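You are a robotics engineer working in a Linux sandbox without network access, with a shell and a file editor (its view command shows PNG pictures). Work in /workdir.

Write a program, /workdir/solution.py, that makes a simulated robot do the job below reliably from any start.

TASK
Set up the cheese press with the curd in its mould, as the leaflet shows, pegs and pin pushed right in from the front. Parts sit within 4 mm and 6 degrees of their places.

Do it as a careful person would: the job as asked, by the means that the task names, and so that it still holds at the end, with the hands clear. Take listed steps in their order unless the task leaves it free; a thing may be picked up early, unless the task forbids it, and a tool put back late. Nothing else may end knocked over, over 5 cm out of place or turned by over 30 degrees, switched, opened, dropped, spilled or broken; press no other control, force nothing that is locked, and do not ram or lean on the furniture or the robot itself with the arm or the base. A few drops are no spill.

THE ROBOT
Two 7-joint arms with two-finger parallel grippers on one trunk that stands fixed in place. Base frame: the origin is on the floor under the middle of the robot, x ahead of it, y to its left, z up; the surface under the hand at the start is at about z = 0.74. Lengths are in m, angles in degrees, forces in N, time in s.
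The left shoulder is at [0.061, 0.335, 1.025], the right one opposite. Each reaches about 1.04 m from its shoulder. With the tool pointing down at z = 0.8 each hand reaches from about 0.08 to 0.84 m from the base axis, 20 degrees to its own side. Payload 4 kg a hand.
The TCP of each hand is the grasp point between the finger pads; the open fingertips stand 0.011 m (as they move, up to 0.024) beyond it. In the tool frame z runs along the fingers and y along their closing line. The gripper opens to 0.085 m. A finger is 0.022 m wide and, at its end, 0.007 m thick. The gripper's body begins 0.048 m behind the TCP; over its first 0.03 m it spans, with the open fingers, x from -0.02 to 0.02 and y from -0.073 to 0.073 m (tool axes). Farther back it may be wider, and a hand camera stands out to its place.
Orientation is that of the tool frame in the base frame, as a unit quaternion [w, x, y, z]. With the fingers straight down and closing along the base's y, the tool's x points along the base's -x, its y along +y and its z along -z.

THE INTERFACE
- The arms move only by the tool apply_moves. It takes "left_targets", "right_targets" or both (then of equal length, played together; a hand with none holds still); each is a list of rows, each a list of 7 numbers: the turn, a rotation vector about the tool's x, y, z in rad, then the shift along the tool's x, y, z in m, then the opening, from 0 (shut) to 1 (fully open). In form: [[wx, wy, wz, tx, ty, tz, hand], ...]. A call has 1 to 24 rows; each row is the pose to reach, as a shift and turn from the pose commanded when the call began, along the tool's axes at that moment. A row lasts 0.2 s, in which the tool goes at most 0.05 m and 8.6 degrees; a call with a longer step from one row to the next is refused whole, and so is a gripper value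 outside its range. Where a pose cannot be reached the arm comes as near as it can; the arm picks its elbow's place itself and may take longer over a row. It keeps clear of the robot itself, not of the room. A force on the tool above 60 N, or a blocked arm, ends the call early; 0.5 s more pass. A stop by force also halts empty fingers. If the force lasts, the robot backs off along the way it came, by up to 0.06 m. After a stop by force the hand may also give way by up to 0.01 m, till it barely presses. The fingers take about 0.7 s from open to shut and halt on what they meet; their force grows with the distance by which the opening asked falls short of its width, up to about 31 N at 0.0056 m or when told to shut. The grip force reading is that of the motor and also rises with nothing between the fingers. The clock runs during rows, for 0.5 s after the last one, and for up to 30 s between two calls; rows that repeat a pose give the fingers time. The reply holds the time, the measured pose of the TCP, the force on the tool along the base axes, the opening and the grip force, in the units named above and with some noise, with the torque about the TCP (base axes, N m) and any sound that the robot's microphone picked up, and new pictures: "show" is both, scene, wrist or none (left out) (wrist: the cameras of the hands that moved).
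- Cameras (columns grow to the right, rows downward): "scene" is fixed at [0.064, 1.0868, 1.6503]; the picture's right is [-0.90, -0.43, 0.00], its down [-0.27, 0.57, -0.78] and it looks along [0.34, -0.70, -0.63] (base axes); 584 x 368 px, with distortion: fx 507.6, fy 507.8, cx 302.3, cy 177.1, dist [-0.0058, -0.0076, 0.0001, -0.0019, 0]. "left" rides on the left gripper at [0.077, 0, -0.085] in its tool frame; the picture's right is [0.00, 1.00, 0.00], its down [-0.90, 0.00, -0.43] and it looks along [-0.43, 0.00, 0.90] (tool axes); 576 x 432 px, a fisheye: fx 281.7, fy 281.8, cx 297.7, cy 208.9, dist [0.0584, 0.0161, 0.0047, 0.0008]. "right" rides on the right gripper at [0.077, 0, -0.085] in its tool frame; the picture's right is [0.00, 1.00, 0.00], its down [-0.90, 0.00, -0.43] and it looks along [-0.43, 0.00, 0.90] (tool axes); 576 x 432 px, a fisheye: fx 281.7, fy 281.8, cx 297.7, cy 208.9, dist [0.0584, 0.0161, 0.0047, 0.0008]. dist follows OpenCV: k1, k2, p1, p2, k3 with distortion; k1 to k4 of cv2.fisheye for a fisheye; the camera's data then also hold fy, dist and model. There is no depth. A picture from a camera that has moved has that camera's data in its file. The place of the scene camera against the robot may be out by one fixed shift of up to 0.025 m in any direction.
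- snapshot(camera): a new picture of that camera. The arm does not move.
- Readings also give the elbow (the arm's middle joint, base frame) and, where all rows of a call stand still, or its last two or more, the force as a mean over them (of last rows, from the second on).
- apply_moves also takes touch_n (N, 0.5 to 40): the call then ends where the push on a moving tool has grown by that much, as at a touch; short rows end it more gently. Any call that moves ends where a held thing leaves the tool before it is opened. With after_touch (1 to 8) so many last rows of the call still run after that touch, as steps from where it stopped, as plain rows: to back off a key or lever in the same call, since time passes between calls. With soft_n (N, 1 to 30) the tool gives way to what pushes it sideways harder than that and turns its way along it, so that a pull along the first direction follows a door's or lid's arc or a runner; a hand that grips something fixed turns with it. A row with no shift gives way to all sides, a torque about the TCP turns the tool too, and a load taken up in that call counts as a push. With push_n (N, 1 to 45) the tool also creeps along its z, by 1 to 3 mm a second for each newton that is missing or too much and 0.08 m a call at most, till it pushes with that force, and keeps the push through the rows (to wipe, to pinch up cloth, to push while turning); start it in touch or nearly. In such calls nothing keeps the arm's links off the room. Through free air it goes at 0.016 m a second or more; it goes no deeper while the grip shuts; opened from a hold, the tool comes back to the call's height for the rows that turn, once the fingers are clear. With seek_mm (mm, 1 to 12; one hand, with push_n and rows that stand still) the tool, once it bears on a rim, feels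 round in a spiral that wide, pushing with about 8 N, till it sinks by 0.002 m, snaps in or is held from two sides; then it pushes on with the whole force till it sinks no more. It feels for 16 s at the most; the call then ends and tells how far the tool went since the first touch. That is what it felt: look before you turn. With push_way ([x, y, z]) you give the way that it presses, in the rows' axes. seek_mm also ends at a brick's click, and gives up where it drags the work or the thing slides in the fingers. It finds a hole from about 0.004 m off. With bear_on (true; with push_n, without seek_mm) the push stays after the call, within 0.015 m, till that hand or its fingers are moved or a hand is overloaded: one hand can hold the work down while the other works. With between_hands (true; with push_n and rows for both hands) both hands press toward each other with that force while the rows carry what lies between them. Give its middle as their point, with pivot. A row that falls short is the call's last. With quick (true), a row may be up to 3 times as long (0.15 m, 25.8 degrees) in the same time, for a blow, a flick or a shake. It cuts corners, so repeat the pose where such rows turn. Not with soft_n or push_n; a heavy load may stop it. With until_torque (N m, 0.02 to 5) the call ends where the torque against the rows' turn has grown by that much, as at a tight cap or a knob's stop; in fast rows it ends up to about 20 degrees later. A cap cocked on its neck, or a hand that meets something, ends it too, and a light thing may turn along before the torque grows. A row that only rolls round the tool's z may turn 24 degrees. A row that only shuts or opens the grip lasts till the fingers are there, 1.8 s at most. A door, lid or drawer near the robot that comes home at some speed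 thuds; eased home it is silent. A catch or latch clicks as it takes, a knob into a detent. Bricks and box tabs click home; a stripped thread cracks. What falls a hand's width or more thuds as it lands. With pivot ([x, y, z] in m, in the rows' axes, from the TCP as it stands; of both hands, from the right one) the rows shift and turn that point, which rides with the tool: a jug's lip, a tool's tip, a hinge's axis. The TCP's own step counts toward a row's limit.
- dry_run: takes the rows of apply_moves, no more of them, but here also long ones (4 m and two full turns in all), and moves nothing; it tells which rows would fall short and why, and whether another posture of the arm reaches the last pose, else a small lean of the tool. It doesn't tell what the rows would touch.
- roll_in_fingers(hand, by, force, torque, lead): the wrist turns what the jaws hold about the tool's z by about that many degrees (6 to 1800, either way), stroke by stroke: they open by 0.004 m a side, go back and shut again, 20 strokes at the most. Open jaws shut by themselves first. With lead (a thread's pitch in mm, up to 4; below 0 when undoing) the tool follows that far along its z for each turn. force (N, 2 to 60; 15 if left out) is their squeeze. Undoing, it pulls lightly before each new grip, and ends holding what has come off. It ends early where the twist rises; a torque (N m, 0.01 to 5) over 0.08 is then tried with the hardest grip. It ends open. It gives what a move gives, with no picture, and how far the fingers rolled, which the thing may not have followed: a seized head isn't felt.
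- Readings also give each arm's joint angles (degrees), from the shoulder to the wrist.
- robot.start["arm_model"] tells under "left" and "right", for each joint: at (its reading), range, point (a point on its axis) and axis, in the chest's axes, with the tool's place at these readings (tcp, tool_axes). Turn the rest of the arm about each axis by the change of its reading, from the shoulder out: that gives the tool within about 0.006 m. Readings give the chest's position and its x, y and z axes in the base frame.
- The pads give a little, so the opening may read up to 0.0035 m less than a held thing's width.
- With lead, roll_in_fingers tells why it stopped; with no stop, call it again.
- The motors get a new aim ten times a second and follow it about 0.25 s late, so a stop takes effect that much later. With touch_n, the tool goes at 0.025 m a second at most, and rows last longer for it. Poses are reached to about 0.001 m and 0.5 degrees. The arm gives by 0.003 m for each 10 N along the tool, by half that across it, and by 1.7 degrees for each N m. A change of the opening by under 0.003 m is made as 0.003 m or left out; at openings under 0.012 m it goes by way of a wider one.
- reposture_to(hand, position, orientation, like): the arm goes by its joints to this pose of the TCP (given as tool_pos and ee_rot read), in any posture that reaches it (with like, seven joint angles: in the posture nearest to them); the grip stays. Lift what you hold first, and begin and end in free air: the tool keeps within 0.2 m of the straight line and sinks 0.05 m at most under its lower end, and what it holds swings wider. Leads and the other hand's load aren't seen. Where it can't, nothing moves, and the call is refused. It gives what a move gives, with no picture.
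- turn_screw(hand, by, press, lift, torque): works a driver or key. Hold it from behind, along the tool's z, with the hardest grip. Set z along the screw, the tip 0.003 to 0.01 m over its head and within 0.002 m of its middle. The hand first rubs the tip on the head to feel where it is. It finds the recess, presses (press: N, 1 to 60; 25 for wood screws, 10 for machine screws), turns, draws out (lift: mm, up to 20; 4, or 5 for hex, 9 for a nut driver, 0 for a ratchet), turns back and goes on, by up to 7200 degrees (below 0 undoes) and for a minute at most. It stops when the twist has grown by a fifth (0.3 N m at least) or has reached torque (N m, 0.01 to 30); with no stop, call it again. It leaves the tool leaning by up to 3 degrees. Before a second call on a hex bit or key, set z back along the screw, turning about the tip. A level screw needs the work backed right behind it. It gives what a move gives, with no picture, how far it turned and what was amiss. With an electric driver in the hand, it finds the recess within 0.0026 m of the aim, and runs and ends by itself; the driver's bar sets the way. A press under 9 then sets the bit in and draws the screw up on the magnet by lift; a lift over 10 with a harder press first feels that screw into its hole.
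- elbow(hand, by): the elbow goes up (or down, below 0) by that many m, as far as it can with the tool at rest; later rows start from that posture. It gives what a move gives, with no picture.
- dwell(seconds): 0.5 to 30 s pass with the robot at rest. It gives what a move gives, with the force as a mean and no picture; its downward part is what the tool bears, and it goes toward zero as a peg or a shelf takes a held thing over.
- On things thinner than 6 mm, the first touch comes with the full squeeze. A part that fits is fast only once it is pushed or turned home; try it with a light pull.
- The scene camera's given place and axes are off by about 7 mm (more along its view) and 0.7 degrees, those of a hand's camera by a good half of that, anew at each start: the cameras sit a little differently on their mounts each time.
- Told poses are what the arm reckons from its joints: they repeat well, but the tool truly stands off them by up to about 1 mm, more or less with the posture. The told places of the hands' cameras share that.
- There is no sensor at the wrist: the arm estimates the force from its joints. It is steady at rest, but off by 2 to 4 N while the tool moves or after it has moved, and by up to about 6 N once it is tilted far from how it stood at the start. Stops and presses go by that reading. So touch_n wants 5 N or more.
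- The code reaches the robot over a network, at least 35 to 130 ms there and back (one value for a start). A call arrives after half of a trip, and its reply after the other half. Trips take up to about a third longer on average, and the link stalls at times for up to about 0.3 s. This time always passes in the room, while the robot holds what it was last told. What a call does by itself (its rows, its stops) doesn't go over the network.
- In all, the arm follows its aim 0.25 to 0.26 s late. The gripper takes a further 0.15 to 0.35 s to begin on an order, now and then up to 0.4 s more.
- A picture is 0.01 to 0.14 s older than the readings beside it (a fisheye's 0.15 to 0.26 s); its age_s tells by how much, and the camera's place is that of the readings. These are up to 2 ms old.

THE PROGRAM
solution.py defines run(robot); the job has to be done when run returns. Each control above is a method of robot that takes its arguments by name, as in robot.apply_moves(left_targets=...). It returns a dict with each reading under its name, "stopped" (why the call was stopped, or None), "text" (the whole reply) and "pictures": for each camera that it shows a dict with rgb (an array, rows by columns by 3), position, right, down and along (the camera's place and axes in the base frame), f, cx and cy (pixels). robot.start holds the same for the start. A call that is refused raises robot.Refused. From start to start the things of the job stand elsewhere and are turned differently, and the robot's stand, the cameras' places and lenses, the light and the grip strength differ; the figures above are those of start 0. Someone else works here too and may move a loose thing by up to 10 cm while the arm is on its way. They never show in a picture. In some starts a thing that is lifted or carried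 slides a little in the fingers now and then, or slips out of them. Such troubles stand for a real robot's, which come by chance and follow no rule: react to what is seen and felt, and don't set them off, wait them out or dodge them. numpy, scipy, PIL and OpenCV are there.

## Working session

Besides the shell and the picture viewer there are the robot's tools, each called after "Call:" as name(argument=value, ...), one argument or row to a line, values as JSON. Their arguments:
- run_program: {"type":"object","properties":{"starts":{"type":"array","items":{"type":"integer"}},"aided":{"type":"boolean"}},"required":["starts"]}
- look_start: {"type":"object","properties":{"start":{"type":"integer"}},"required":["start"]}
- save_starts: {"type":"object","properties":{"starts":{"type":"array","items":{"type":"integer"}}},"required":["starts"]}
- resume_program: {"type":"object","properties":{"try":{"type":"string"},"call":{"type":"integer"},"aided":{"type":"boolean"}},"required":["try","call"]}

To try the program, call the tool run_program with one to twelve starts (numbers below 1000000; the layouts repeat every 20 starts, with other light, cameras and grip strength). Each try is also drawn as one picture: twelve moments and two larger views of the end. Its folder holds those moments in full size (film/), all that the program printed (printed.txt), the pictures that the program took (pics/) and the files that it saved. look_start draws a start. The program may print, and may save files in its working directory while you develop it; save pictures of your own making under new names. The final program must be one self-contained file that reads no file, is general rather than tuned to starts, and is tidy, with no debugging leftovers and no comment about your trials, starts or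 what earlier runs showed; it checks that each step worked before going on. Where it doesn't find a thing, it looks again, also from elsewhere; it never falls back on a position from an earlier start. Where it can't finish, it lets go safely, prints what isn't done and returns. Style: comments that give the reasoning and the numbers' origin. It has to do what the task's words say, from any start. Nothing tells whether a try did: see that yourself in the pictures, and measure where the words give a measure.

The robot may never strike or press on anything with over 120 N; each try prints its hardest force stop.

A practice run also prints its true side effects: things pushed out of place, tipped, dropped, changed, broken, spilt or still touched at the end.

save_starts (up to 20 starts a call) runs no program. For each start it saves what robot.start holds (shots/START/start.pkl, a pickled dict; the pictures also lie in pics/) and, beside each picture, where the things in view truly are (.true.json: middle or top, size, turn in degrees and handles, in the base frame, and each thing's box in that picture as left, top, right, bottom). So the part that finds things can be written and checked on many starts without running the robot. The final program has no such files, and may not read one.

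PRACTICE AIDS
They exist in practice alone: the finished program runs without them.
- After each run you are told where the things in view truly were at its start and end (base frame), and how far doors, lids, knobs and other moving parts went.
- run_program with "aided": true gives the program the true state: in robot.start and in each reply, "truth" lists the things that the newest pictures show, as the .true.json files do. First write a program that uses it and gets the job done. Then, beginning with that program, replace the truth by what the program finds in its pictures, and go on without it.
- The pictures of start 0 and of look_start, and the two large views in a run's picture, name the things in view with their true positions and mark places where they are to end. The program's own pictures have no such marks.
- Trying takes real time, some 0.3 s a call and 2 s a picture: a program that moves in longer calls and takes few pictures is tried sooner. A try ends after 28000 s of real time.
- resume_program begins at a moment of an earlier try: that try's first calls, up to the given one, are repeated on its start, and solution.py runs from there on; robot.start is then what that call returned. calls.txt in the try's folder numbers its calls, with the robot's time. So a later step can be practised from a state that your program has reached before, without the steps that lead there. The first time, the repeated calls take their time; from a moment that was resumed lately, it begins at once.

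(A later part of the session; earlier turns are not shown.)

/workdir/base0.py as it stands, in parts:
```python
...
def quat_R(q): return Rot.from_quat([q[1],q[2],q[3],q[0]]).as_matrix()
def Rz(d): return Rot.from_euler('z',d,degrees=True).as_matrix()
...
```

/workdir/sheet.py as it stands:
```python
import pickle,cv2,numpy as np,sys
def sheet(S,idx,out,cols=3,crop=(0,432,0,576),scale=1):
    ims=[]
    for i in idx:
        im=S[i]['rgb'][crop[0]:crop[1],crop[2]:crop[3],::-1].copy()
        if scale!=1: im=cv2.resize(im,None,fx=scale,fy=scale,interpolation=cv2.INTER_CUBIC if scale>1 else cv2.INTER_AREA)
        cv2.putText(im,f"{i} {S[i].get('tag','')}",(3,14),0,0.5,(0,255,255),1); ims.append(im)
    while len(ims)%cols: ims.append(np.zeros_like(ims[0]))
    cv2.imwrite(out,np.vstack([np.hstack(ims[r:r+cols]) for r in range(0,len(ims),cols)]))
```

View /workdir/tmp/a.png

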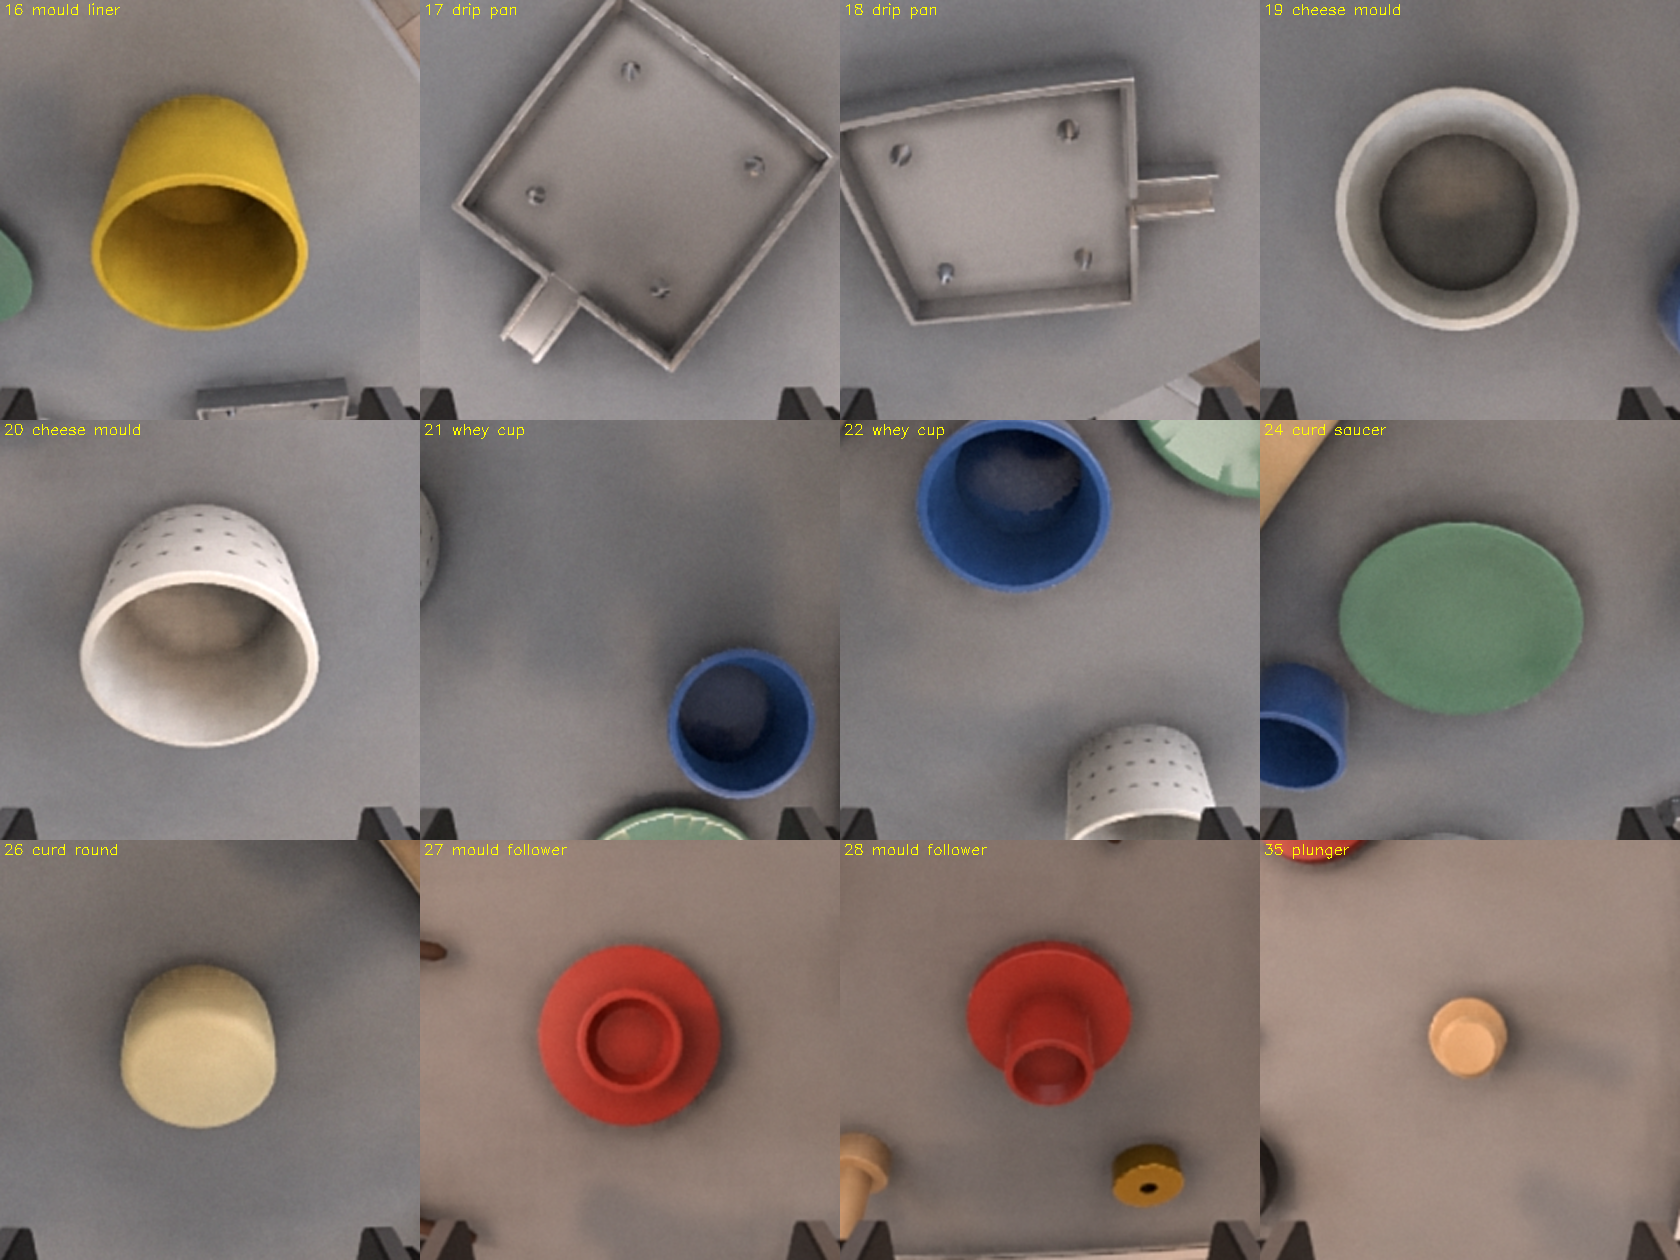

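View /workdir/tmp/b.png

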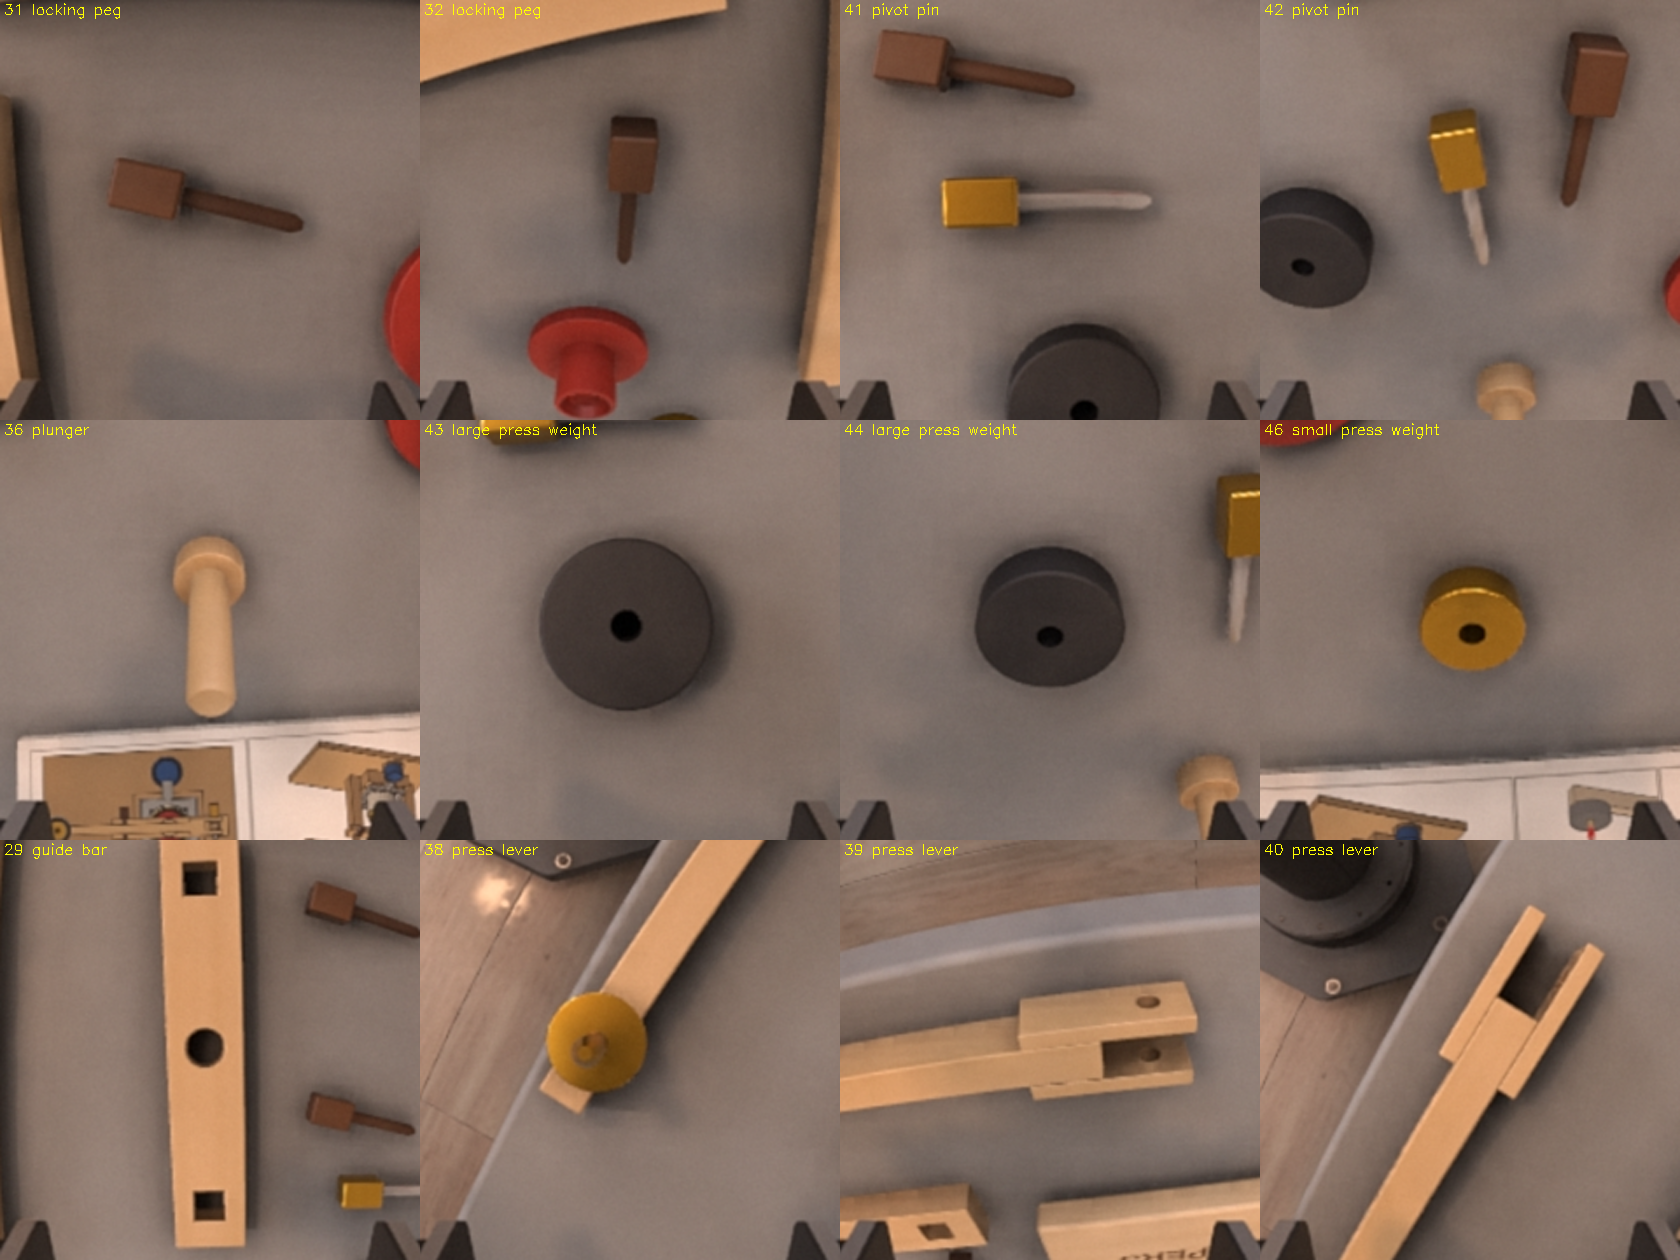

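```bash
cd /workdir; python3 - <<'E'
import pickle,numpy as np,cv2
from base0 import *
for s in range(20):
    d=pickle.load(open(f'shots/{s}/start.pkl','rb'))
    out=[]
    for h in('left','right'):
        p=d['pictures'][h]; R=quat_R(d[h+'_ee_rot']); t=np.array(d[h+'_tool_pos'])
        if s<6: out.append(f"{np.round(R.T@(p['position']-t),4)} {np.round(R.T@p['along'],3)} {p['rgb'].shape[:2]} f{p['f']:.0f} c{p['cx']:.0f},{p['cy']:.0f} {p['dist'][0]}")
        else: out.append(f"{p['rgb'].shape[:2]} f{p['f']:.0f} {p['model']}")
    print(s,*out)
S=pickle.load(open('runs/005_start1/shots.pkl','rb'))
def ray(i,u,v):
    p=S[i]; K=np.array([[p['f'],0,p['cx']],[0,p['fy'],p['cy']],[0,0,1]])
    x=cv2.fisheye.undistortPoints(np.array([[[u,v]]],float),K,p['dist'])[0,0]
    d=x[0]*p['right']+x[1]*p['down']+p['along']; return p['position'],d/np.linalg.norm(d)
def tri(name,*obs):
    A=np.zeros((3,3));b=np.zeros(3)
    for o in obs:
        c,d=ray(*o); M=np.eye(3)-np.outer(d,d); A+=M;b+=M@c
    P=np.linalg.solve(A,b); q=Rz(-89).T@(P-[0.536,0.0165,0.74]); print(name,np.round(q,4))
tri('pin',(9,292,168),(10,533,207),(2,183,89))
tri('pegT',(9,292,94),(10,527,142),(8,392,195),(2,200,104))
tri('pegS',(10,291,130),(8,195,197),(9,73,117),(2,384,93))
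tri('platFL',(2,251,171),(6,340,203),(15,375,157),(14,319,198))
tri('platFR',(2,343,171),(6,338,118),(15,216,160),(14,317,97))
tri('platBL',(2,249,81),(6,253,205),(14,219,199),(13,278,194))
tri('ring',(2,297,196),(6,358,162),(15,294,92),(14,345,146))
tri('baseFL',(2,221,225),(6,385,237),(15,456,48),(14,370,228))
tri('shoulderT',(9,292,58),(8,388,168),(10,520,103))
tri('topS',(10,291,184),(8,196,234),(2,392,76))
E
```

```text
0 [ 0.0767  0.0003 -0.0834] [-0.429 -0.001  0.903] (432, 576) f282 c298,209 0.0584 [ 0.077   0.0002 -0.0851] [-0.43   0.     0.903] (432, 576) f282 c298,209 0.0584
1 [ 0.0769  0.     -0.0833] [-0.432 -0.     0.902] (432, 576) f282 c298,209 0.0584 [ 0.0768  0.0005 -0.0854] [-0.431 -0.002  0.902] (432, 576) f282 c298,209 0.0584
2 [ 0.0768  0.0002 -0.0838] [-0.431 -0.002  0.902] (432, 576) f282 c298,209 0.0584 [ 0.0768  0.0002 -0.0854] [-0.429 -0.001  0.903] (432, 576) f282 c298,209 0.0584
3 [ 0.0771  0.0003 -0.083 ] [-0.431 -0.     0.902] (432, 576) f282 c298,209 0.0584 [ 0.0769 -0.0001 -0.0854] [-0.431  0.     0.902] (432, 576) f282 c298,209 0.0584
4 [ 0.0768 -0.0002 -0.0835] [-0.43  -0.     0.903] (432, 576) f282 c298,209 0.0584 [ 0.0765 -0.     -0.0851] [-0.43  -0.001  0.903] (432, 576) f282 c298,209 0.0584
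5 [ 0.0771  0.0004 -0.0833] [-0.431 -0.001  0.902] (432, 576) f282 c298,209 0.0584 [ 0.0768  0.     -0.0856] [-0.43  -0.002  0.903] (432, 576) f282 c298,209 0.0584
6 (432, 576) f282 fisheye (432, 576) f282 fisheye
7 (432, 576) f282 fisheye (432, 576) f282 fisheye
8 (432, 576) f282 fisheye (432, 576) f282 fisheye
9 (432, 576) f282 fisheye (432, 576) f282 fisheye
10 (432, 576) f282 fisheye (432, 576) f282 fisheye
11 (432, 576) f282 fisheye (432, 576) f282 fisheye
12 (432, 576) f282 fisheye (432, 576) f282 fisheye
13 (432, 576) f282 fisheye (432, 576) f282 fisheye
14 (432, 576) f282 fisheye (432, 576) f282 fisheye
15 (432, 576) f282 fisheye (432, 576) f282 fisheye
16 (432, 576) f282 fisheye (432, 576) f282 fisheye
17 (432, 576) f282 fisheye (432, 576) f282 fisheye
18 (432, 576) f282 fisheye (432, 576) f282 fisheye
19 (432, 576) f282 fisheye (432, 576) f282 fisheye
pin [-0.1274  0.0257  0.2195]
pegT [-0.1276  0.0265  0.178 ]
pegS [0.0203 0.0291 0.1776]
platFL [-0.112  -0.0236  0.0473]
platFR [ 0.0017 -0.0242  0.0487]
platBL [-0.1106  0.0879  0.063 ]
ring [-0.0544 -0.0571  0.0178]
baseFL [-0.1627 -0.0953  0.0128]
shoulderT [-0.1261  0.0307  0.152 ]
topS [0.0191 0.0339 0.2045]
```

```bash
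cd /workdir; python3 - <<'E'
import pickle,numpy as np,cv2
S=pickle.load(open('runs/005_start1/shots.pkl','rb'))
for a,b in((0,27),(27,47)):
    X=np.array([np.r_[s['tool'][1].T@(s['position']-s['tool'][0]),s['tool'][1].T@s['along'],s['tool'][1].T@s['right']] for s in S[a:b]])
    print(X.mean(0).round(5),X.std(0).round(5))
print(S[3].keys(), S[3]['position'], S[3]['along'], S[3]['tool'])
from sheet import *
T=[]
for s in (0,9,13,16):
    d=pickle.load(open(f'shots/{s}/start.pkl','rb'))
    T+= [d['pictures']['left'],d['pictures']['right']]
sheet(T,range(8),'tmp/a.png',cols=4,crop=(220,432,110,480),scale=1.15)
E
```

```text
[ 7.7060e-02  5.0000e-05 -8.3410e-02 -4.3067e-01 -3.8000e-04  9.0252e-01
  5.7000e-04  1.0000e+00  7.0000e-04] [5.60e-04 1.60e-04 2.40e-04 1.32e-03 1.24e-03 6.20e-04 8.70e-04 1.00e-05
 1.36e-03]
[ 7.6760e-02  3.0000e-05 -8.5390e-02 -4.3110e-01  8.3000e-04  9.0231e-01
  2.3000e-04  1.0000e+00 -7.8000e-04] [3.70e-04 1.80e-04 1.70e-04 7.60e-04 1.01e-03 3.70e-04 7.80e-04 3.00e-05
 1.08e-03]
dict_keys(['position', 'right', 'down', 'along', 'f', 'cx', 'cy', 'fy', 'dist', 'model', 'age_s', 'rgb', 'tag', 'tool']) [0.5344 0.1609 1.1272] [ 2.000e-04 -4.280e-01 -9.038e-01] (array([0.5343, 0.0842, 1.0437]), array([[-0.00282484,  0.999992  , -0.00283284],
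       [ 0.999992  ,  0.00283284,  0.00282484],
       [ 0.00283284, -0.00282484, -0.999992  ]]))
```

View /workdir/tmp/a.png

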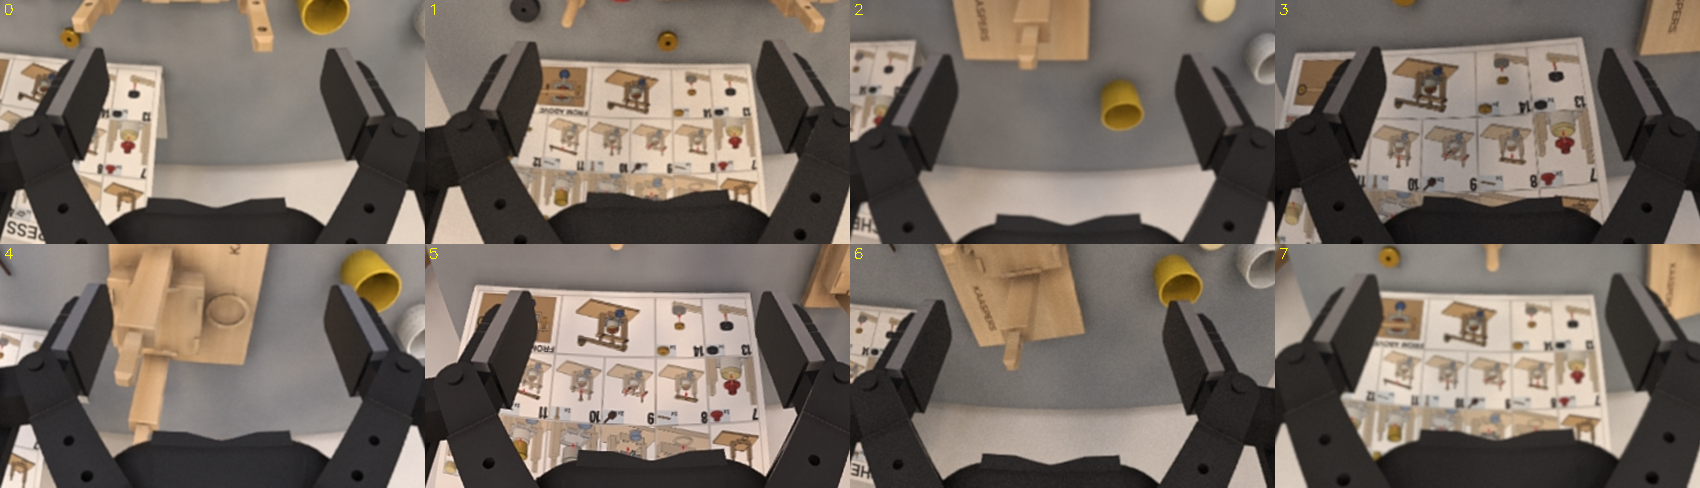

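```bash
mkdir -p /workdir/src; cd /workdir; cat > src/a_geom.py <<'E'
import itertools

import cv2
import numpy as np
from scipy.spatial.transform import Rotation

MM = 0.001
HANDS = ("left", "right")
UP = np.array([0.0, 0.0, 1.0])
TABLE_Z = 0.74


# ---------------------------------------------------------------- poses (4 x 4 matrices)

def shift(x=0.0, y=0.0, z=0.0):
    T = np.eye(4)
    T[:3, 3] = x, y, z
    return T


def spin(vector):
    T = np.eye(4)
    T[:3, :3] = cv2.Rodrigues(np.array(vector, float))[0]
    return T


def turn(axis, degrees):
    return spin(np.radians(degrees) * np.eye(3)["xyz".index(axis)])


def inv(T):
    out = np.eye(4)
    out[:3, :3] = T[:3, :3].T
    out[:3, 3] = -T[:3, :3].T @ T[:3, 3]
    return out


def carry(T, points):
    return np.asarray(points, float) @ T[:3, :3].T + T[:3, 3]


def twist(T):
    """Shift and rotation vector of a pose, as six numbers."""
    return np.r_[T[:3, 3], Rotation.from_matrix(T[:3, :3]).as_rotvec()]


def untwist(six):
    return shift(*six[:3]) @ spin(six[3:])


def gap(A, B):
    """Distance (m) and angle (degrees) between two poses."""
    six = twist(inv(A) @ B)
    return np.linalg.norm(six[:3]), np.degrees(np.linalg.norm(six[3:]))


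def heading(vector):
    return np.degrees(np.arctan2(vector[1], vector[0]))


def angle_between(a, b):
    return np.degrees(np.arctan2(np.linalg.norm(np.cross(a, b)), np.dot(a, b)))


def unit(v):
    return v / np.maximum(np.linalg.norm(v, axis=-1, keepdims=True), 1e-12)


# ---------------------------------------------------------------- solids, given in mm

class Box:
    """A block with its edges along the part's axes."""

    def __init__(self, x, y, z, foot=True):
        self.lo, self.hi = np.sort(np.array([x, y, z], float), axis=1).T * MM
        points, tangents = [], []
        for along in range(3):
            a, b = (along + 1) % 3, (along + 2) % 3
            for ends in itertools.product((self.lo, self.hi), repeat=2):
                start = self.lo.copy()
                start[a], start[b] = ends[0][a], ends[1][b]
                # Where wood stands on wood, the crease shows only as a soft shadow.
                if foot or along == 2 or start[2] > self.lo[2]:
                    end = start.copy()
                    end[along] = self.hi[along]
                    p, t = segment(start, end)
                    points.append(p)
                    tangents.append(t)
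        self.edges = np.vstack(points), np.vstack(tangents)

    def outline(self, eye):
        return self.edges

    def hit(self, eye, rays):
        """The share of each ray after which it enters the solid; inf where it misses."""
        rays = np.where(np.abs(rays) < 1e-12, 1e-12, rays)
        a, b = (self.lo - eye) / rays, (self.hi - eye) / rays
        near, far = np.minimum(a, b).max(axis=1), np.maximum(a, b).min(axis=1)
        return np.where((near < far) & (far > 0), near, np.inf)

    def distance(self, points):
        q = np.maximum(self.lo - points, points - self.hi)
        return np.linalg.norm(np.maximum(q, 0), axis=1) + np.minimum(q.max(axis=1), 0)


class Lathe:
    """A turned solid. A profile point is (radius, height), plus 0 if no edge shows there."""

    def __init__(self, profile, at=(0, 0, 0), axis="z"):
        self.T = shift(*np.array(at) * MM) @ {"x": turn("y", 90), "y": turn("x", -90), "z": np.eye(4)}[axis]
        self.back = inv(self.T)
        self.profile = np.array([p[:2] for p in profile], float) * MM
        rims = [circle(p[0] * MM, p[1] * MM) for p in profile if p[0] > 0 and len(p) == 2]
        self.rims = [r[0] for r in rims], [r[1] for r in rims]

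    def outline(self, eye):
        eye = carry(self.back, eye)
        points, tangents = list(self.rims[0]), list(self.rims[1])
        for (r0, z0), (r1, z1) in zip(self.profile, self.profile[1:]):
            if z1 - z0 > 2.5 * MM:                     # an outer wall: add its two grazing lines
                cosine = (r0 + (r1 - r0) / (z1 - z0) * (eye[2] - z0)) / max(np.hypot(*eye[:2]), 1e-9)
                for side in (-1, 1) if abs(cosine) < 1 else ():
                    a = np.arctan2(eye[1], eye[0]) + side * np.arccos(cosine)
                    out = np.array([np.cos(a), np.sin(a), 0])
                    p, t = segment(out * r0 + UP * z0, out * r1 + UP * z1)
                    points.append(p)
                    tangents.append(t)
        if not points:
            return np.zeros((0, 3)), np.zeros((0, 3))
        return carry(self.T, np.vstack(points)), np.vstack(tangents) @ self.T[:3, :3].T

    def hit(self, eye, rays):
        o, d = carry(self.back, eye), rays @ self.T[:3, :3]
        best = np.full(len(d), np.inf)
        with np.errstate(all="ignore"):
            for (r0, z0), (r1, z1) in zip(self.profile, self.profile[1:]):
                if abs(z1 - z0) < 1e-6:
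                    t = (z0 - o[2]) / d[:, 2]
                    r = np.hypot(o[0] + t * d[:, 0], o[1] + t * d[:, 1])
                    best = np.where((t > 0) & (t < best) & ((r - r0) * (r - r1) < 0), t, best)
                    continue
                slope = (r1 - r0) / (z1 - z0)
                r = r0 + slope * (o[2] - z0)
                a = d[:, 0] ** 2 + d[:, 1] ** 2 - (slope * d[:, 2]) ** 2
                b = o[0] * d[:, 0] + o[1] * d[:, 1] - r * slope * d[:, 2]
                root = np.sqrt(b * b - a * (o[0] ** 2 + o[1] ** 2 - r * r))
                for t in ((-b - root) / a, (-b + root) / a):
                    z = o[2] + t * d[:, 2]
                    best = np.where((t > 0) & (t < best) & ((z - z0) * (z - z1) < 0), t, best)
        return best

    def distance(self, points):
        q = carry(self.back, points)
        q = np.c_[np.hypot(q[:, 0], q[:, 1]), q[:, 2]][:, None]
        a, b = self.profile[:-1], self.profile[1:]
        share = np.clip(((q - a) * (b - a)).sum(-1) / np.maximum(((b - a) ** 2).sum(-1), 1e-12), 0, 1)
        nearest = np.linalg.norm(q - a - share[..., None] * (b - a), axis=-1).min(axis=1)
        with np.errstate(all="ignore"):
            r = a[:, 0] + (q[..., 1] - a[:, 1]) * (b - a)[:, 0] / (b - a)[:, 1]
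        crossings = (((a[:, 1] > q[..., 1]) != (b[:, 1] > q[..., 1])) & (r > q[..., 0])).sum(axis=1)
        return np.where(crossings % 2, -nearest, nearest)


def segment(a, b):
    """Edge samples: about one per 2 mm on short edges, sparser on long ones, none in the corners."""
    length = np.linalg.norm(b - a)
    n = int(min(length / MM / 2.03, 2.53 * np.sqrt(length / MM)))
    share = (np.arange(n)[:, None] + 1) / (n + 1)
    return a + share * (b - a), np.tile(unit(b - a), (n, 1))


def circle(radius, z):
    a = np.linspace(0, 2 * np.pi, int(np.clip(radius / MM * 2.51, 16, 72)), endpoint=False)
    return (np.c_[radius * np.cos(a), radius * np.sin(a), z + 0 * a],
            np.c_[-np.sin(a), np.cos(a), 0 * a])


def round_hole(radius, at, axis="z"):
    """The rim of a hole, as an edge drawn on a solid's face."""
    return Lathe([(radius, 0)], at, axis).outline(np.zeros(3))


def square_hole(half_x, half_y, at):
    corners = (np.array([(1, 1, 0), (-1, 1, 0), (-1, -1, 0), (1, -1, 0)]) * (half_x, half_y, 0) + at) * MM
    sides = [segment(corners[k - 1], corners[k]) for k in range(4)]
    return np.vstack([s[0] for s in sides]), np.vstack([s[1] for s in sides])


class Shape:
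    def __init__(self, solids, holes=()):
        self.solids, self.holes = solids, list(holes)

    def outline(self, eye):
        parts = [s.outline(eye) for s in self.solids] + self.holes
        return np.vstack([p[0] for p in parts]), np.vstack([p[1] for p in parts])

    def hit(self, eye, rays):
        return np.min([s.hit(eye, rays) for s in self.solids], axis=0)

    def hides(self, eye, points):
        rays = points - eye
        return self.hit(eye, rays) < 1 - 0.6 * MM / np.linalg.norm(rays, axis=1)

    def distance(self, points):
        return np.min([s.distance(points) for s in self.solids], axis=0)
E
cat > dev.py <<'E'
"""development helpers: shape fitting and overlays"""
import pickle, numpy as np, cv2, sys
sys.path.insert(0,'/workdir/src')
from a_geom import *
MOUNT=shift(0.077,0,-0.0853)@turn('y',-25.5)@turn('z',90)
class V:
    def __init__(s,pic,hand):
        s.pic=pic; s.hand=hand; s.rgb=pic['rgb']
        C=np.eye(4); C[:3,:3]=Rotation.from_matrix(np.c_[pic['right'],pic['down'],pic['along']]).as_matrix(); C[:3,3]=pic['position']
        s.tool=C@inv(MOUNT if hand=='right' else shift(0,0,0.002)@MOUNT)
        f=s.rgb.astype(np.float32); g=f.mean(2,keepdims=True)
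        s.img=cv2.GaussianBlur(g+(f-g)*1.5,(0,0),0.6)
    def project(s,P):
        p=s.pic; r=np.hypot(P[:,0],P[:,1]); th=np.arctan2(r,P[:,2]); k=p['dist']; t2=th*th
        d=th*(1+t2*(k[0]+t2*(k[1]+t2*(k[2]+t2*k[3]))))/np.maximum(r,1e-9)
        return np.c_[p['f']*d*P[:,0]+p['cx'],p['fy']*d*P[:,1]+p['cy']]
    def free(s,uv):
        u,v=uv.T; return (u>4)&(u<571)&(v>4)&((v<238)|((v<360)&(abs(u-296)<75)))
    def search(s,uv,n,reach):
        off=np.arange(-reach-1,reach+1.01,0.5); t=np.c_[-n[:,1],n[:,0]]
        prof=0
        for k in(-1.2,0,1.2):
            m=(uv[:,None]+off[None,:,None]*n[:,None]+k*t[:,None]).astype(np.float32)
            prof=prof+cv2.remap(s.img,m[...,0],m[...,1],cv2.INTER_CUBIC,borderMode=cv2.BORDER_REPLICATE)/3
        g=np.linalg.norm(prof[:,2:]-prof[:,:-2],axis=2)/1.732; off=off[1:-1]
        pk=(g[:,1:-1]>g[:,:-2])&(g[:,1:-1]>=g[:,2:])
        sc=pk*np.sqrt(g[:,1:-1])*np.exp(-0.5*(off[1:-1]/(0.6*reach))**2)
        j=sc.argmax(1)+1; i=np.arange(len(j)); a,b,c=g[i,j-1],g[i,j],g[i,j+1]
        d=off[j]+0.25*(a-c)/np.minimum(a-2*b+c,-1e-6)
        return d,b*(sc.max(1)>0)
def shape_fit(make,prm,free,views,idx,T0,sig,mounts,fit_mount=False,slop=0.0,reaches=(8,6,4,3,3,2,2,2),held=False,verbose=True,occ=None):
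    """prm: dict of mm; T0: object pose; sig: 6 sigmas of the object's pose"""
    prm=dict(prm); T=T0.copy(); hands=sorted({views[i].hand for i in idx}); sl={i:np.eye(4) for i in idx}
    for it,reach in enumerate(reaches):
        sh=make(**prm); alt=[make(**{**prm,k:prm[k]+1e-3}) for k in free]
        nf=len(free); N=nf+6+6*len(hands)+6*len(idx); H=np.zeros((N,N)); gv=np.zeros(N); res=[]
        for n_i,i in enumerate(idx):
            v=views[i]; M=mounts[v.hand]; Tt=v.tool@sl[i]; A=inv(M)@T if held else inv(Tt@M)@T; eye=inv(A)[:3,3]
            P,Tg=sh.outline(eye); Pc=carry(A,P); uv=v.project(Pc); ok=~sh.hides(eye,P)&(Pc[:,2]>0.02)
            if not held: ok&=v.free(uv)
            if occ: ok&=occ(P)
            if ok.sum()<3: continue
            tt=v.project(carry(A,P+Tg*1e-4))-uv; ok&=np.linalg.norm(tt,axis=1)>0.3*1e-4*282/np.linalg.norm(Pc,axis=1)
            tt=unit(tt); n=np.c_[-tt[:,1],tt[:,0]][ok]; P,Pc,uv=P[ok],Pc[ok],uv[ok]
            d,st=v.search(uv,n,reach)
            g=np.stack([((v.project(Pc+e*1e-5)-uv)*n).sum(1)/1e-5 for e in np.eye(3)],1)
            J=np.zeros((len(P),N))
            for k,a in enumerate(alt):
                P2=a.outline(eye)[0]
                if len(P2)==len(ok): J[:,k]=((P2[ok]-P)@A[:3,:3].T*g).sum(1)/1e-3
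            go=g@A[:3,:3]; J[:,nf:nf+6]=np.c_[go,np.cross(P,go)]
            k=nf+6+6*hands.index(v.hand); J[:,k:k+6]=-np.c_[g,np.cross(Pc,g)]
            if not held:
                gt=g@M[:3,:3].T; k=nf+6+6*len(hands)+6*n_i; J[:,k:k+6]=-np.c_[gt,np.cross(carry(M,Pc),gt)]
            w=np.clip(st/8,0,1)**2/(1+(d/(0.3*reach))**2)**2
            H+=J.T@(J*w[:,None]); gv+=J.T@(w*d); res.append((d,w))
        pr=np.r_[[3.0]*nf,np.maximum(sig,1e-8),np.tile([4e-3]*3+[0.008]*3 if fit_mount else [1e-8]*6,len(hands)),np.tile([max(slop,1e-8)]*3+[max(slop,1e-8)*1.5]*3,len(idx))]
        cur=np.r_[[0]*nf,twist(inv(T0)@T),np.concatenate([twist(inv(MOUNT)@mounts[h]) if fit_mount else np.zeros(6) for h in hands]),np.concatenate([twist(sl[i]) for i in idx])]
        Hs=H*np.outer(pr,pr)+np.eye(N); x=pr*np.linalg.solve(Hs,pr*gv-cur/pr)
        for k,name in enumerate(free): prm[name]+=float(np.clip(x[k],-2,2))
        T=T@untwist(x[nf:nf+6])
        for k,h in enumerate(hands): mounts[h]=mounts[h]@untwist(x[nf+6+6*k:nf+12+6*k])
        for k,i in enumerate(idx): sl[i]=sl[i]@untwist(x[nf+6+6*len(hands)+6*k:][:6])
    d=np.concatenate([r[0] for r in res]); w=np.concatenate([r[1] for r in res])
    if verbose:
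        print('rms %.2f wmean %.2f n %d'%(np.sqrt((w*d*d).sum()/w.sum()),w.mean(),len(d)),'pose',np.round(T[:3,3],4),round(heading(T[:3,0]),2))
        print('  ',{k:round(prm[k],2) for k in free})
    return prm,T,sl
def overlay(v,sh,A,scale=3,box=None,im=None,col=(0,255,0)):
    eye=inv(A)[:3,3]; P,Tg=sh.outline(eye); ok=~sh.hides(eye,P)&(carry(A,P)[:,2]>0.02)
    uv=v.project(carry(A,P[ok]))
    if im is None: im=cv2.resize(v.rgb[:,:,::-1],None,fx=scale,fy=scale,interpolation=cv2.INTER_CUBIC)
    for p in (uv+0.5)*scale-0.5: cv2.circle(im,(int(round(p[0])),int(round(p[1]))),0 if scale<3 else 1,col,-1)
    return im,uv
def crop(im,uv,scale,size=400):
    ok=(uv[:,0]>0)&(uv[:,0]<576)&(uv[:,1]>0)&(uv[:,1]<432)
    lo,hi=uv[ok].min(0),uv[ok].max(0); c=(lo+hi)/2*scale; r=int(max(hi-lo)/2*scale*1.12)+8
    return cv2.resize(cv2.getRectSubPix(im,(2*r,2*r),(float(c[0]),float(c[1]))),(size,size),interpolation=cv2.INTER_AREA)
def grid(ims,cols,out):
    ims=list(ims)
    while len(ims)%cols: ims.append(np.zeros_like(ims[0]))
    cv2.imwrite(out,np.vstack([np.hstack(ims[r:r+cols]) for r in range(0,len(ims),cols)]))
E
cat > fit1.py <<'E'
from dev import *
S=pickle.load(open('runs/005_start1/shots.pkl','rb'))
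views=[V(p,'left' if i<27 else 'right') for i,p in enumerate(S)]
def frame(L,W,tb,cu,cv,pu,pv,zp,du,hu,hv,zs,tu,tv,z1,z2,zpeg,zpin,rpeg,rpin,rv,ro,ri,zr,ch,cz,ci,co,cl,fa,fb,pv0):
    so=[Box((-L,L),(-W,W),(0,tb)),Box((cu-pu,cu+pu),(pv0-pv,pv0+pv),(tb,zp),foot=False),
        Lathe([(ro,tb,0),(ro,zr),(ri,zr),(ri,tb,0)],at=(cu,rv,0))]
    ho=[]
    for s,z in((-1,z1),(1,z2)):
        u=cu+s*du
        so+=[Box((u-hu,u+hu),(cv-hv,cv+hv),(tb,zs),foot=False),Box((u-tu,u+tu),(cv-tv,cv+tv),(zs,z-4),foot=False),Box((u-ch,u+ch),(cv-ch,cv+ch),(z-0.5,z),foot=False)]
        so+=[Box((cu+s*ci,cu+s*co),(cv-cl,cv+cl),(zp,cz),foot=False)]
        for t in(-1,1):
            so+=[Box((cu+s*fa,cu+s*fb),(cv+t*ci,cv+t*co),(zp,cz),foot=False)]
            ho+=[round_hole(rpeg,(u,cv+t*tv,zpeg),'y')]
            if s<0: ho+=[round_hole(rpin,(u,cv+t*tv,zpin),'y')]
    return Shape(so,ho)
prm=dict(L=165,W=97.5,tb=12,cu=-55,cv=33,pv0=33,pu=57,pv=57,zp=46,du=75,hu=14,hv=14,zs=152,tu=7,tv=7,z1=236,z2=205,zpeg=177,zpin=219,rpeg=4,rpin=4,rv=-57,ro=29,ri=24,zr=17,ch=5,cz=51,ci=51,co=56,cl=35,fa=22,fb=45)
if __name__=='__main__':
    mounts={'left':MOUNT.copy(),'right':MOUNT.copy()}
    T0=shift(0.536,0.0165,0.74)@turn('z',-89); sig=[2e-3,2e-3,1e-3,0,0,0.02]; idx=list(range(16))
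    p,T,sl=shape_fit(frame,prm,[],views,idx,T0,sig,mounts,True,0,(10,8,8,6,6,5))
    fr=[k for k in prm if k not in('L','W','z1','cz','ci','co','cl','fa','fb','ch')]
    p,T,sl=shape_fit(frame,p,fr,views,idx,T,sig,mounts,True,3e-4,(6,6,5,4,4,3,3))
    fr=[k for k in prm if k not in('z1',)]
    p,T,sl=shape_fit(frame,p,fr,views,idx,T,sig,mounts,True,3e-4,(4,3,3,3,2,2,2,2))
    print(np.round(twist(inv(MOUNT)@mounts['left'])*1000,2)); print(np.round([twist(s)[:3]*1000 for s in sl.values()],1).tolist())
    pickle.dump((p,T,mounts,sl),open('tmp/frame.pkl','wb'))
    ims=[]
    for i in(8,10,14,15):
        im,uv=overlay(views[i],frame(**p),inv(views[i].tool@sl[i]@mounts['left'])@T,2); ims.append(im[:520,150:1000] if i!=10 else im[:520,300:1150])
    grid(ims,2,'tmp/a.png')
E
time python3 fit1.py
```

```text
rms 0.80 wmean 0.49 n 12931 pose [0.5357 0.0159 0.7431] -88.68
   {}
rms 0.35 wmean 0.64 n 13150 pose [0.5358 0.016  0.7455] -88.85
   {'tb': 11.02, 'cu': -55.13, 'cv': 32.8, 'pv0': 32.73, 'pu': 57.73, 'pv': 58.13, 'zp': 45.67, 'du': 75.27, 'hu': 12.77, 'hv': 16.15, 'zs': 152.58, 'tu': 6.97, 'tv': 6.96, 'z2': 201.7, 'zpeg': 172.87, 'zpin': 215.25, 'rpeg': 3.45, 'rpin': 3.46, 'rv': -59.22, 'ro': 28.93, 'ri': 23.44, 'zr': 17.4}
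rms 0.23 wmean 0.62 n 12876 pose [0.5358 0.0164 0.7446] -88.87
   {'L': 164.17, 'W': 96.89, 'tb': 13.02, 'cu': -54.84, 'cv': 32.55, 'pv0': 32.53, 'pu': 57.41, 'pv': 57.81, 'zp': 47.3, 'du': 74.87, 'hu': 12.68, 'hv': 16.09, 'zs': 153.91, 'tu': 6.95, 'tv': 6.89, 'z2': 202.89, 'zpeg': 174.05, 'zpin': 216.2, 'rpeg': 3.43, 'rpin': 3.44, 'rv': -58.94, 'ro': 28.8, 'ri': 23.33, 'zr': 19.19, 'ch': 4.04, 'cz': 52.71, 'ci': 50.36, 'co': 56.92, 'cl': 33.89, 'fa': 20.55, 'fb': 44.37}
[ 2.74  1.03 -4.32  3.71 -0.49  4.55]
[[0.0, 0.2, 0.2], [-0.2, 0.0, -0.2], [0.1, 0.0, 0.1], [-0.0, 0.1, 0.2], [-0.1, -0.2, -0.1], [0.0, 0.4, -0.1], [-0.2, -0.4, -0.2], [0.1, 0.1, 0.2], [0.1, 0.1, 0.2], [-0.3, 0.3, 0.0], [0.2, -0.1, 0.0], [0.2, -0.1, 0.2], [0.2, -0.4, -0.3], [0.2, -0.2, -0.1], [-0.1, 0.1, -0.3], [-0.2, 0.1, 0.1]]
real	0m5.773s
user	0m9.794s
sys	0m0.336s
```

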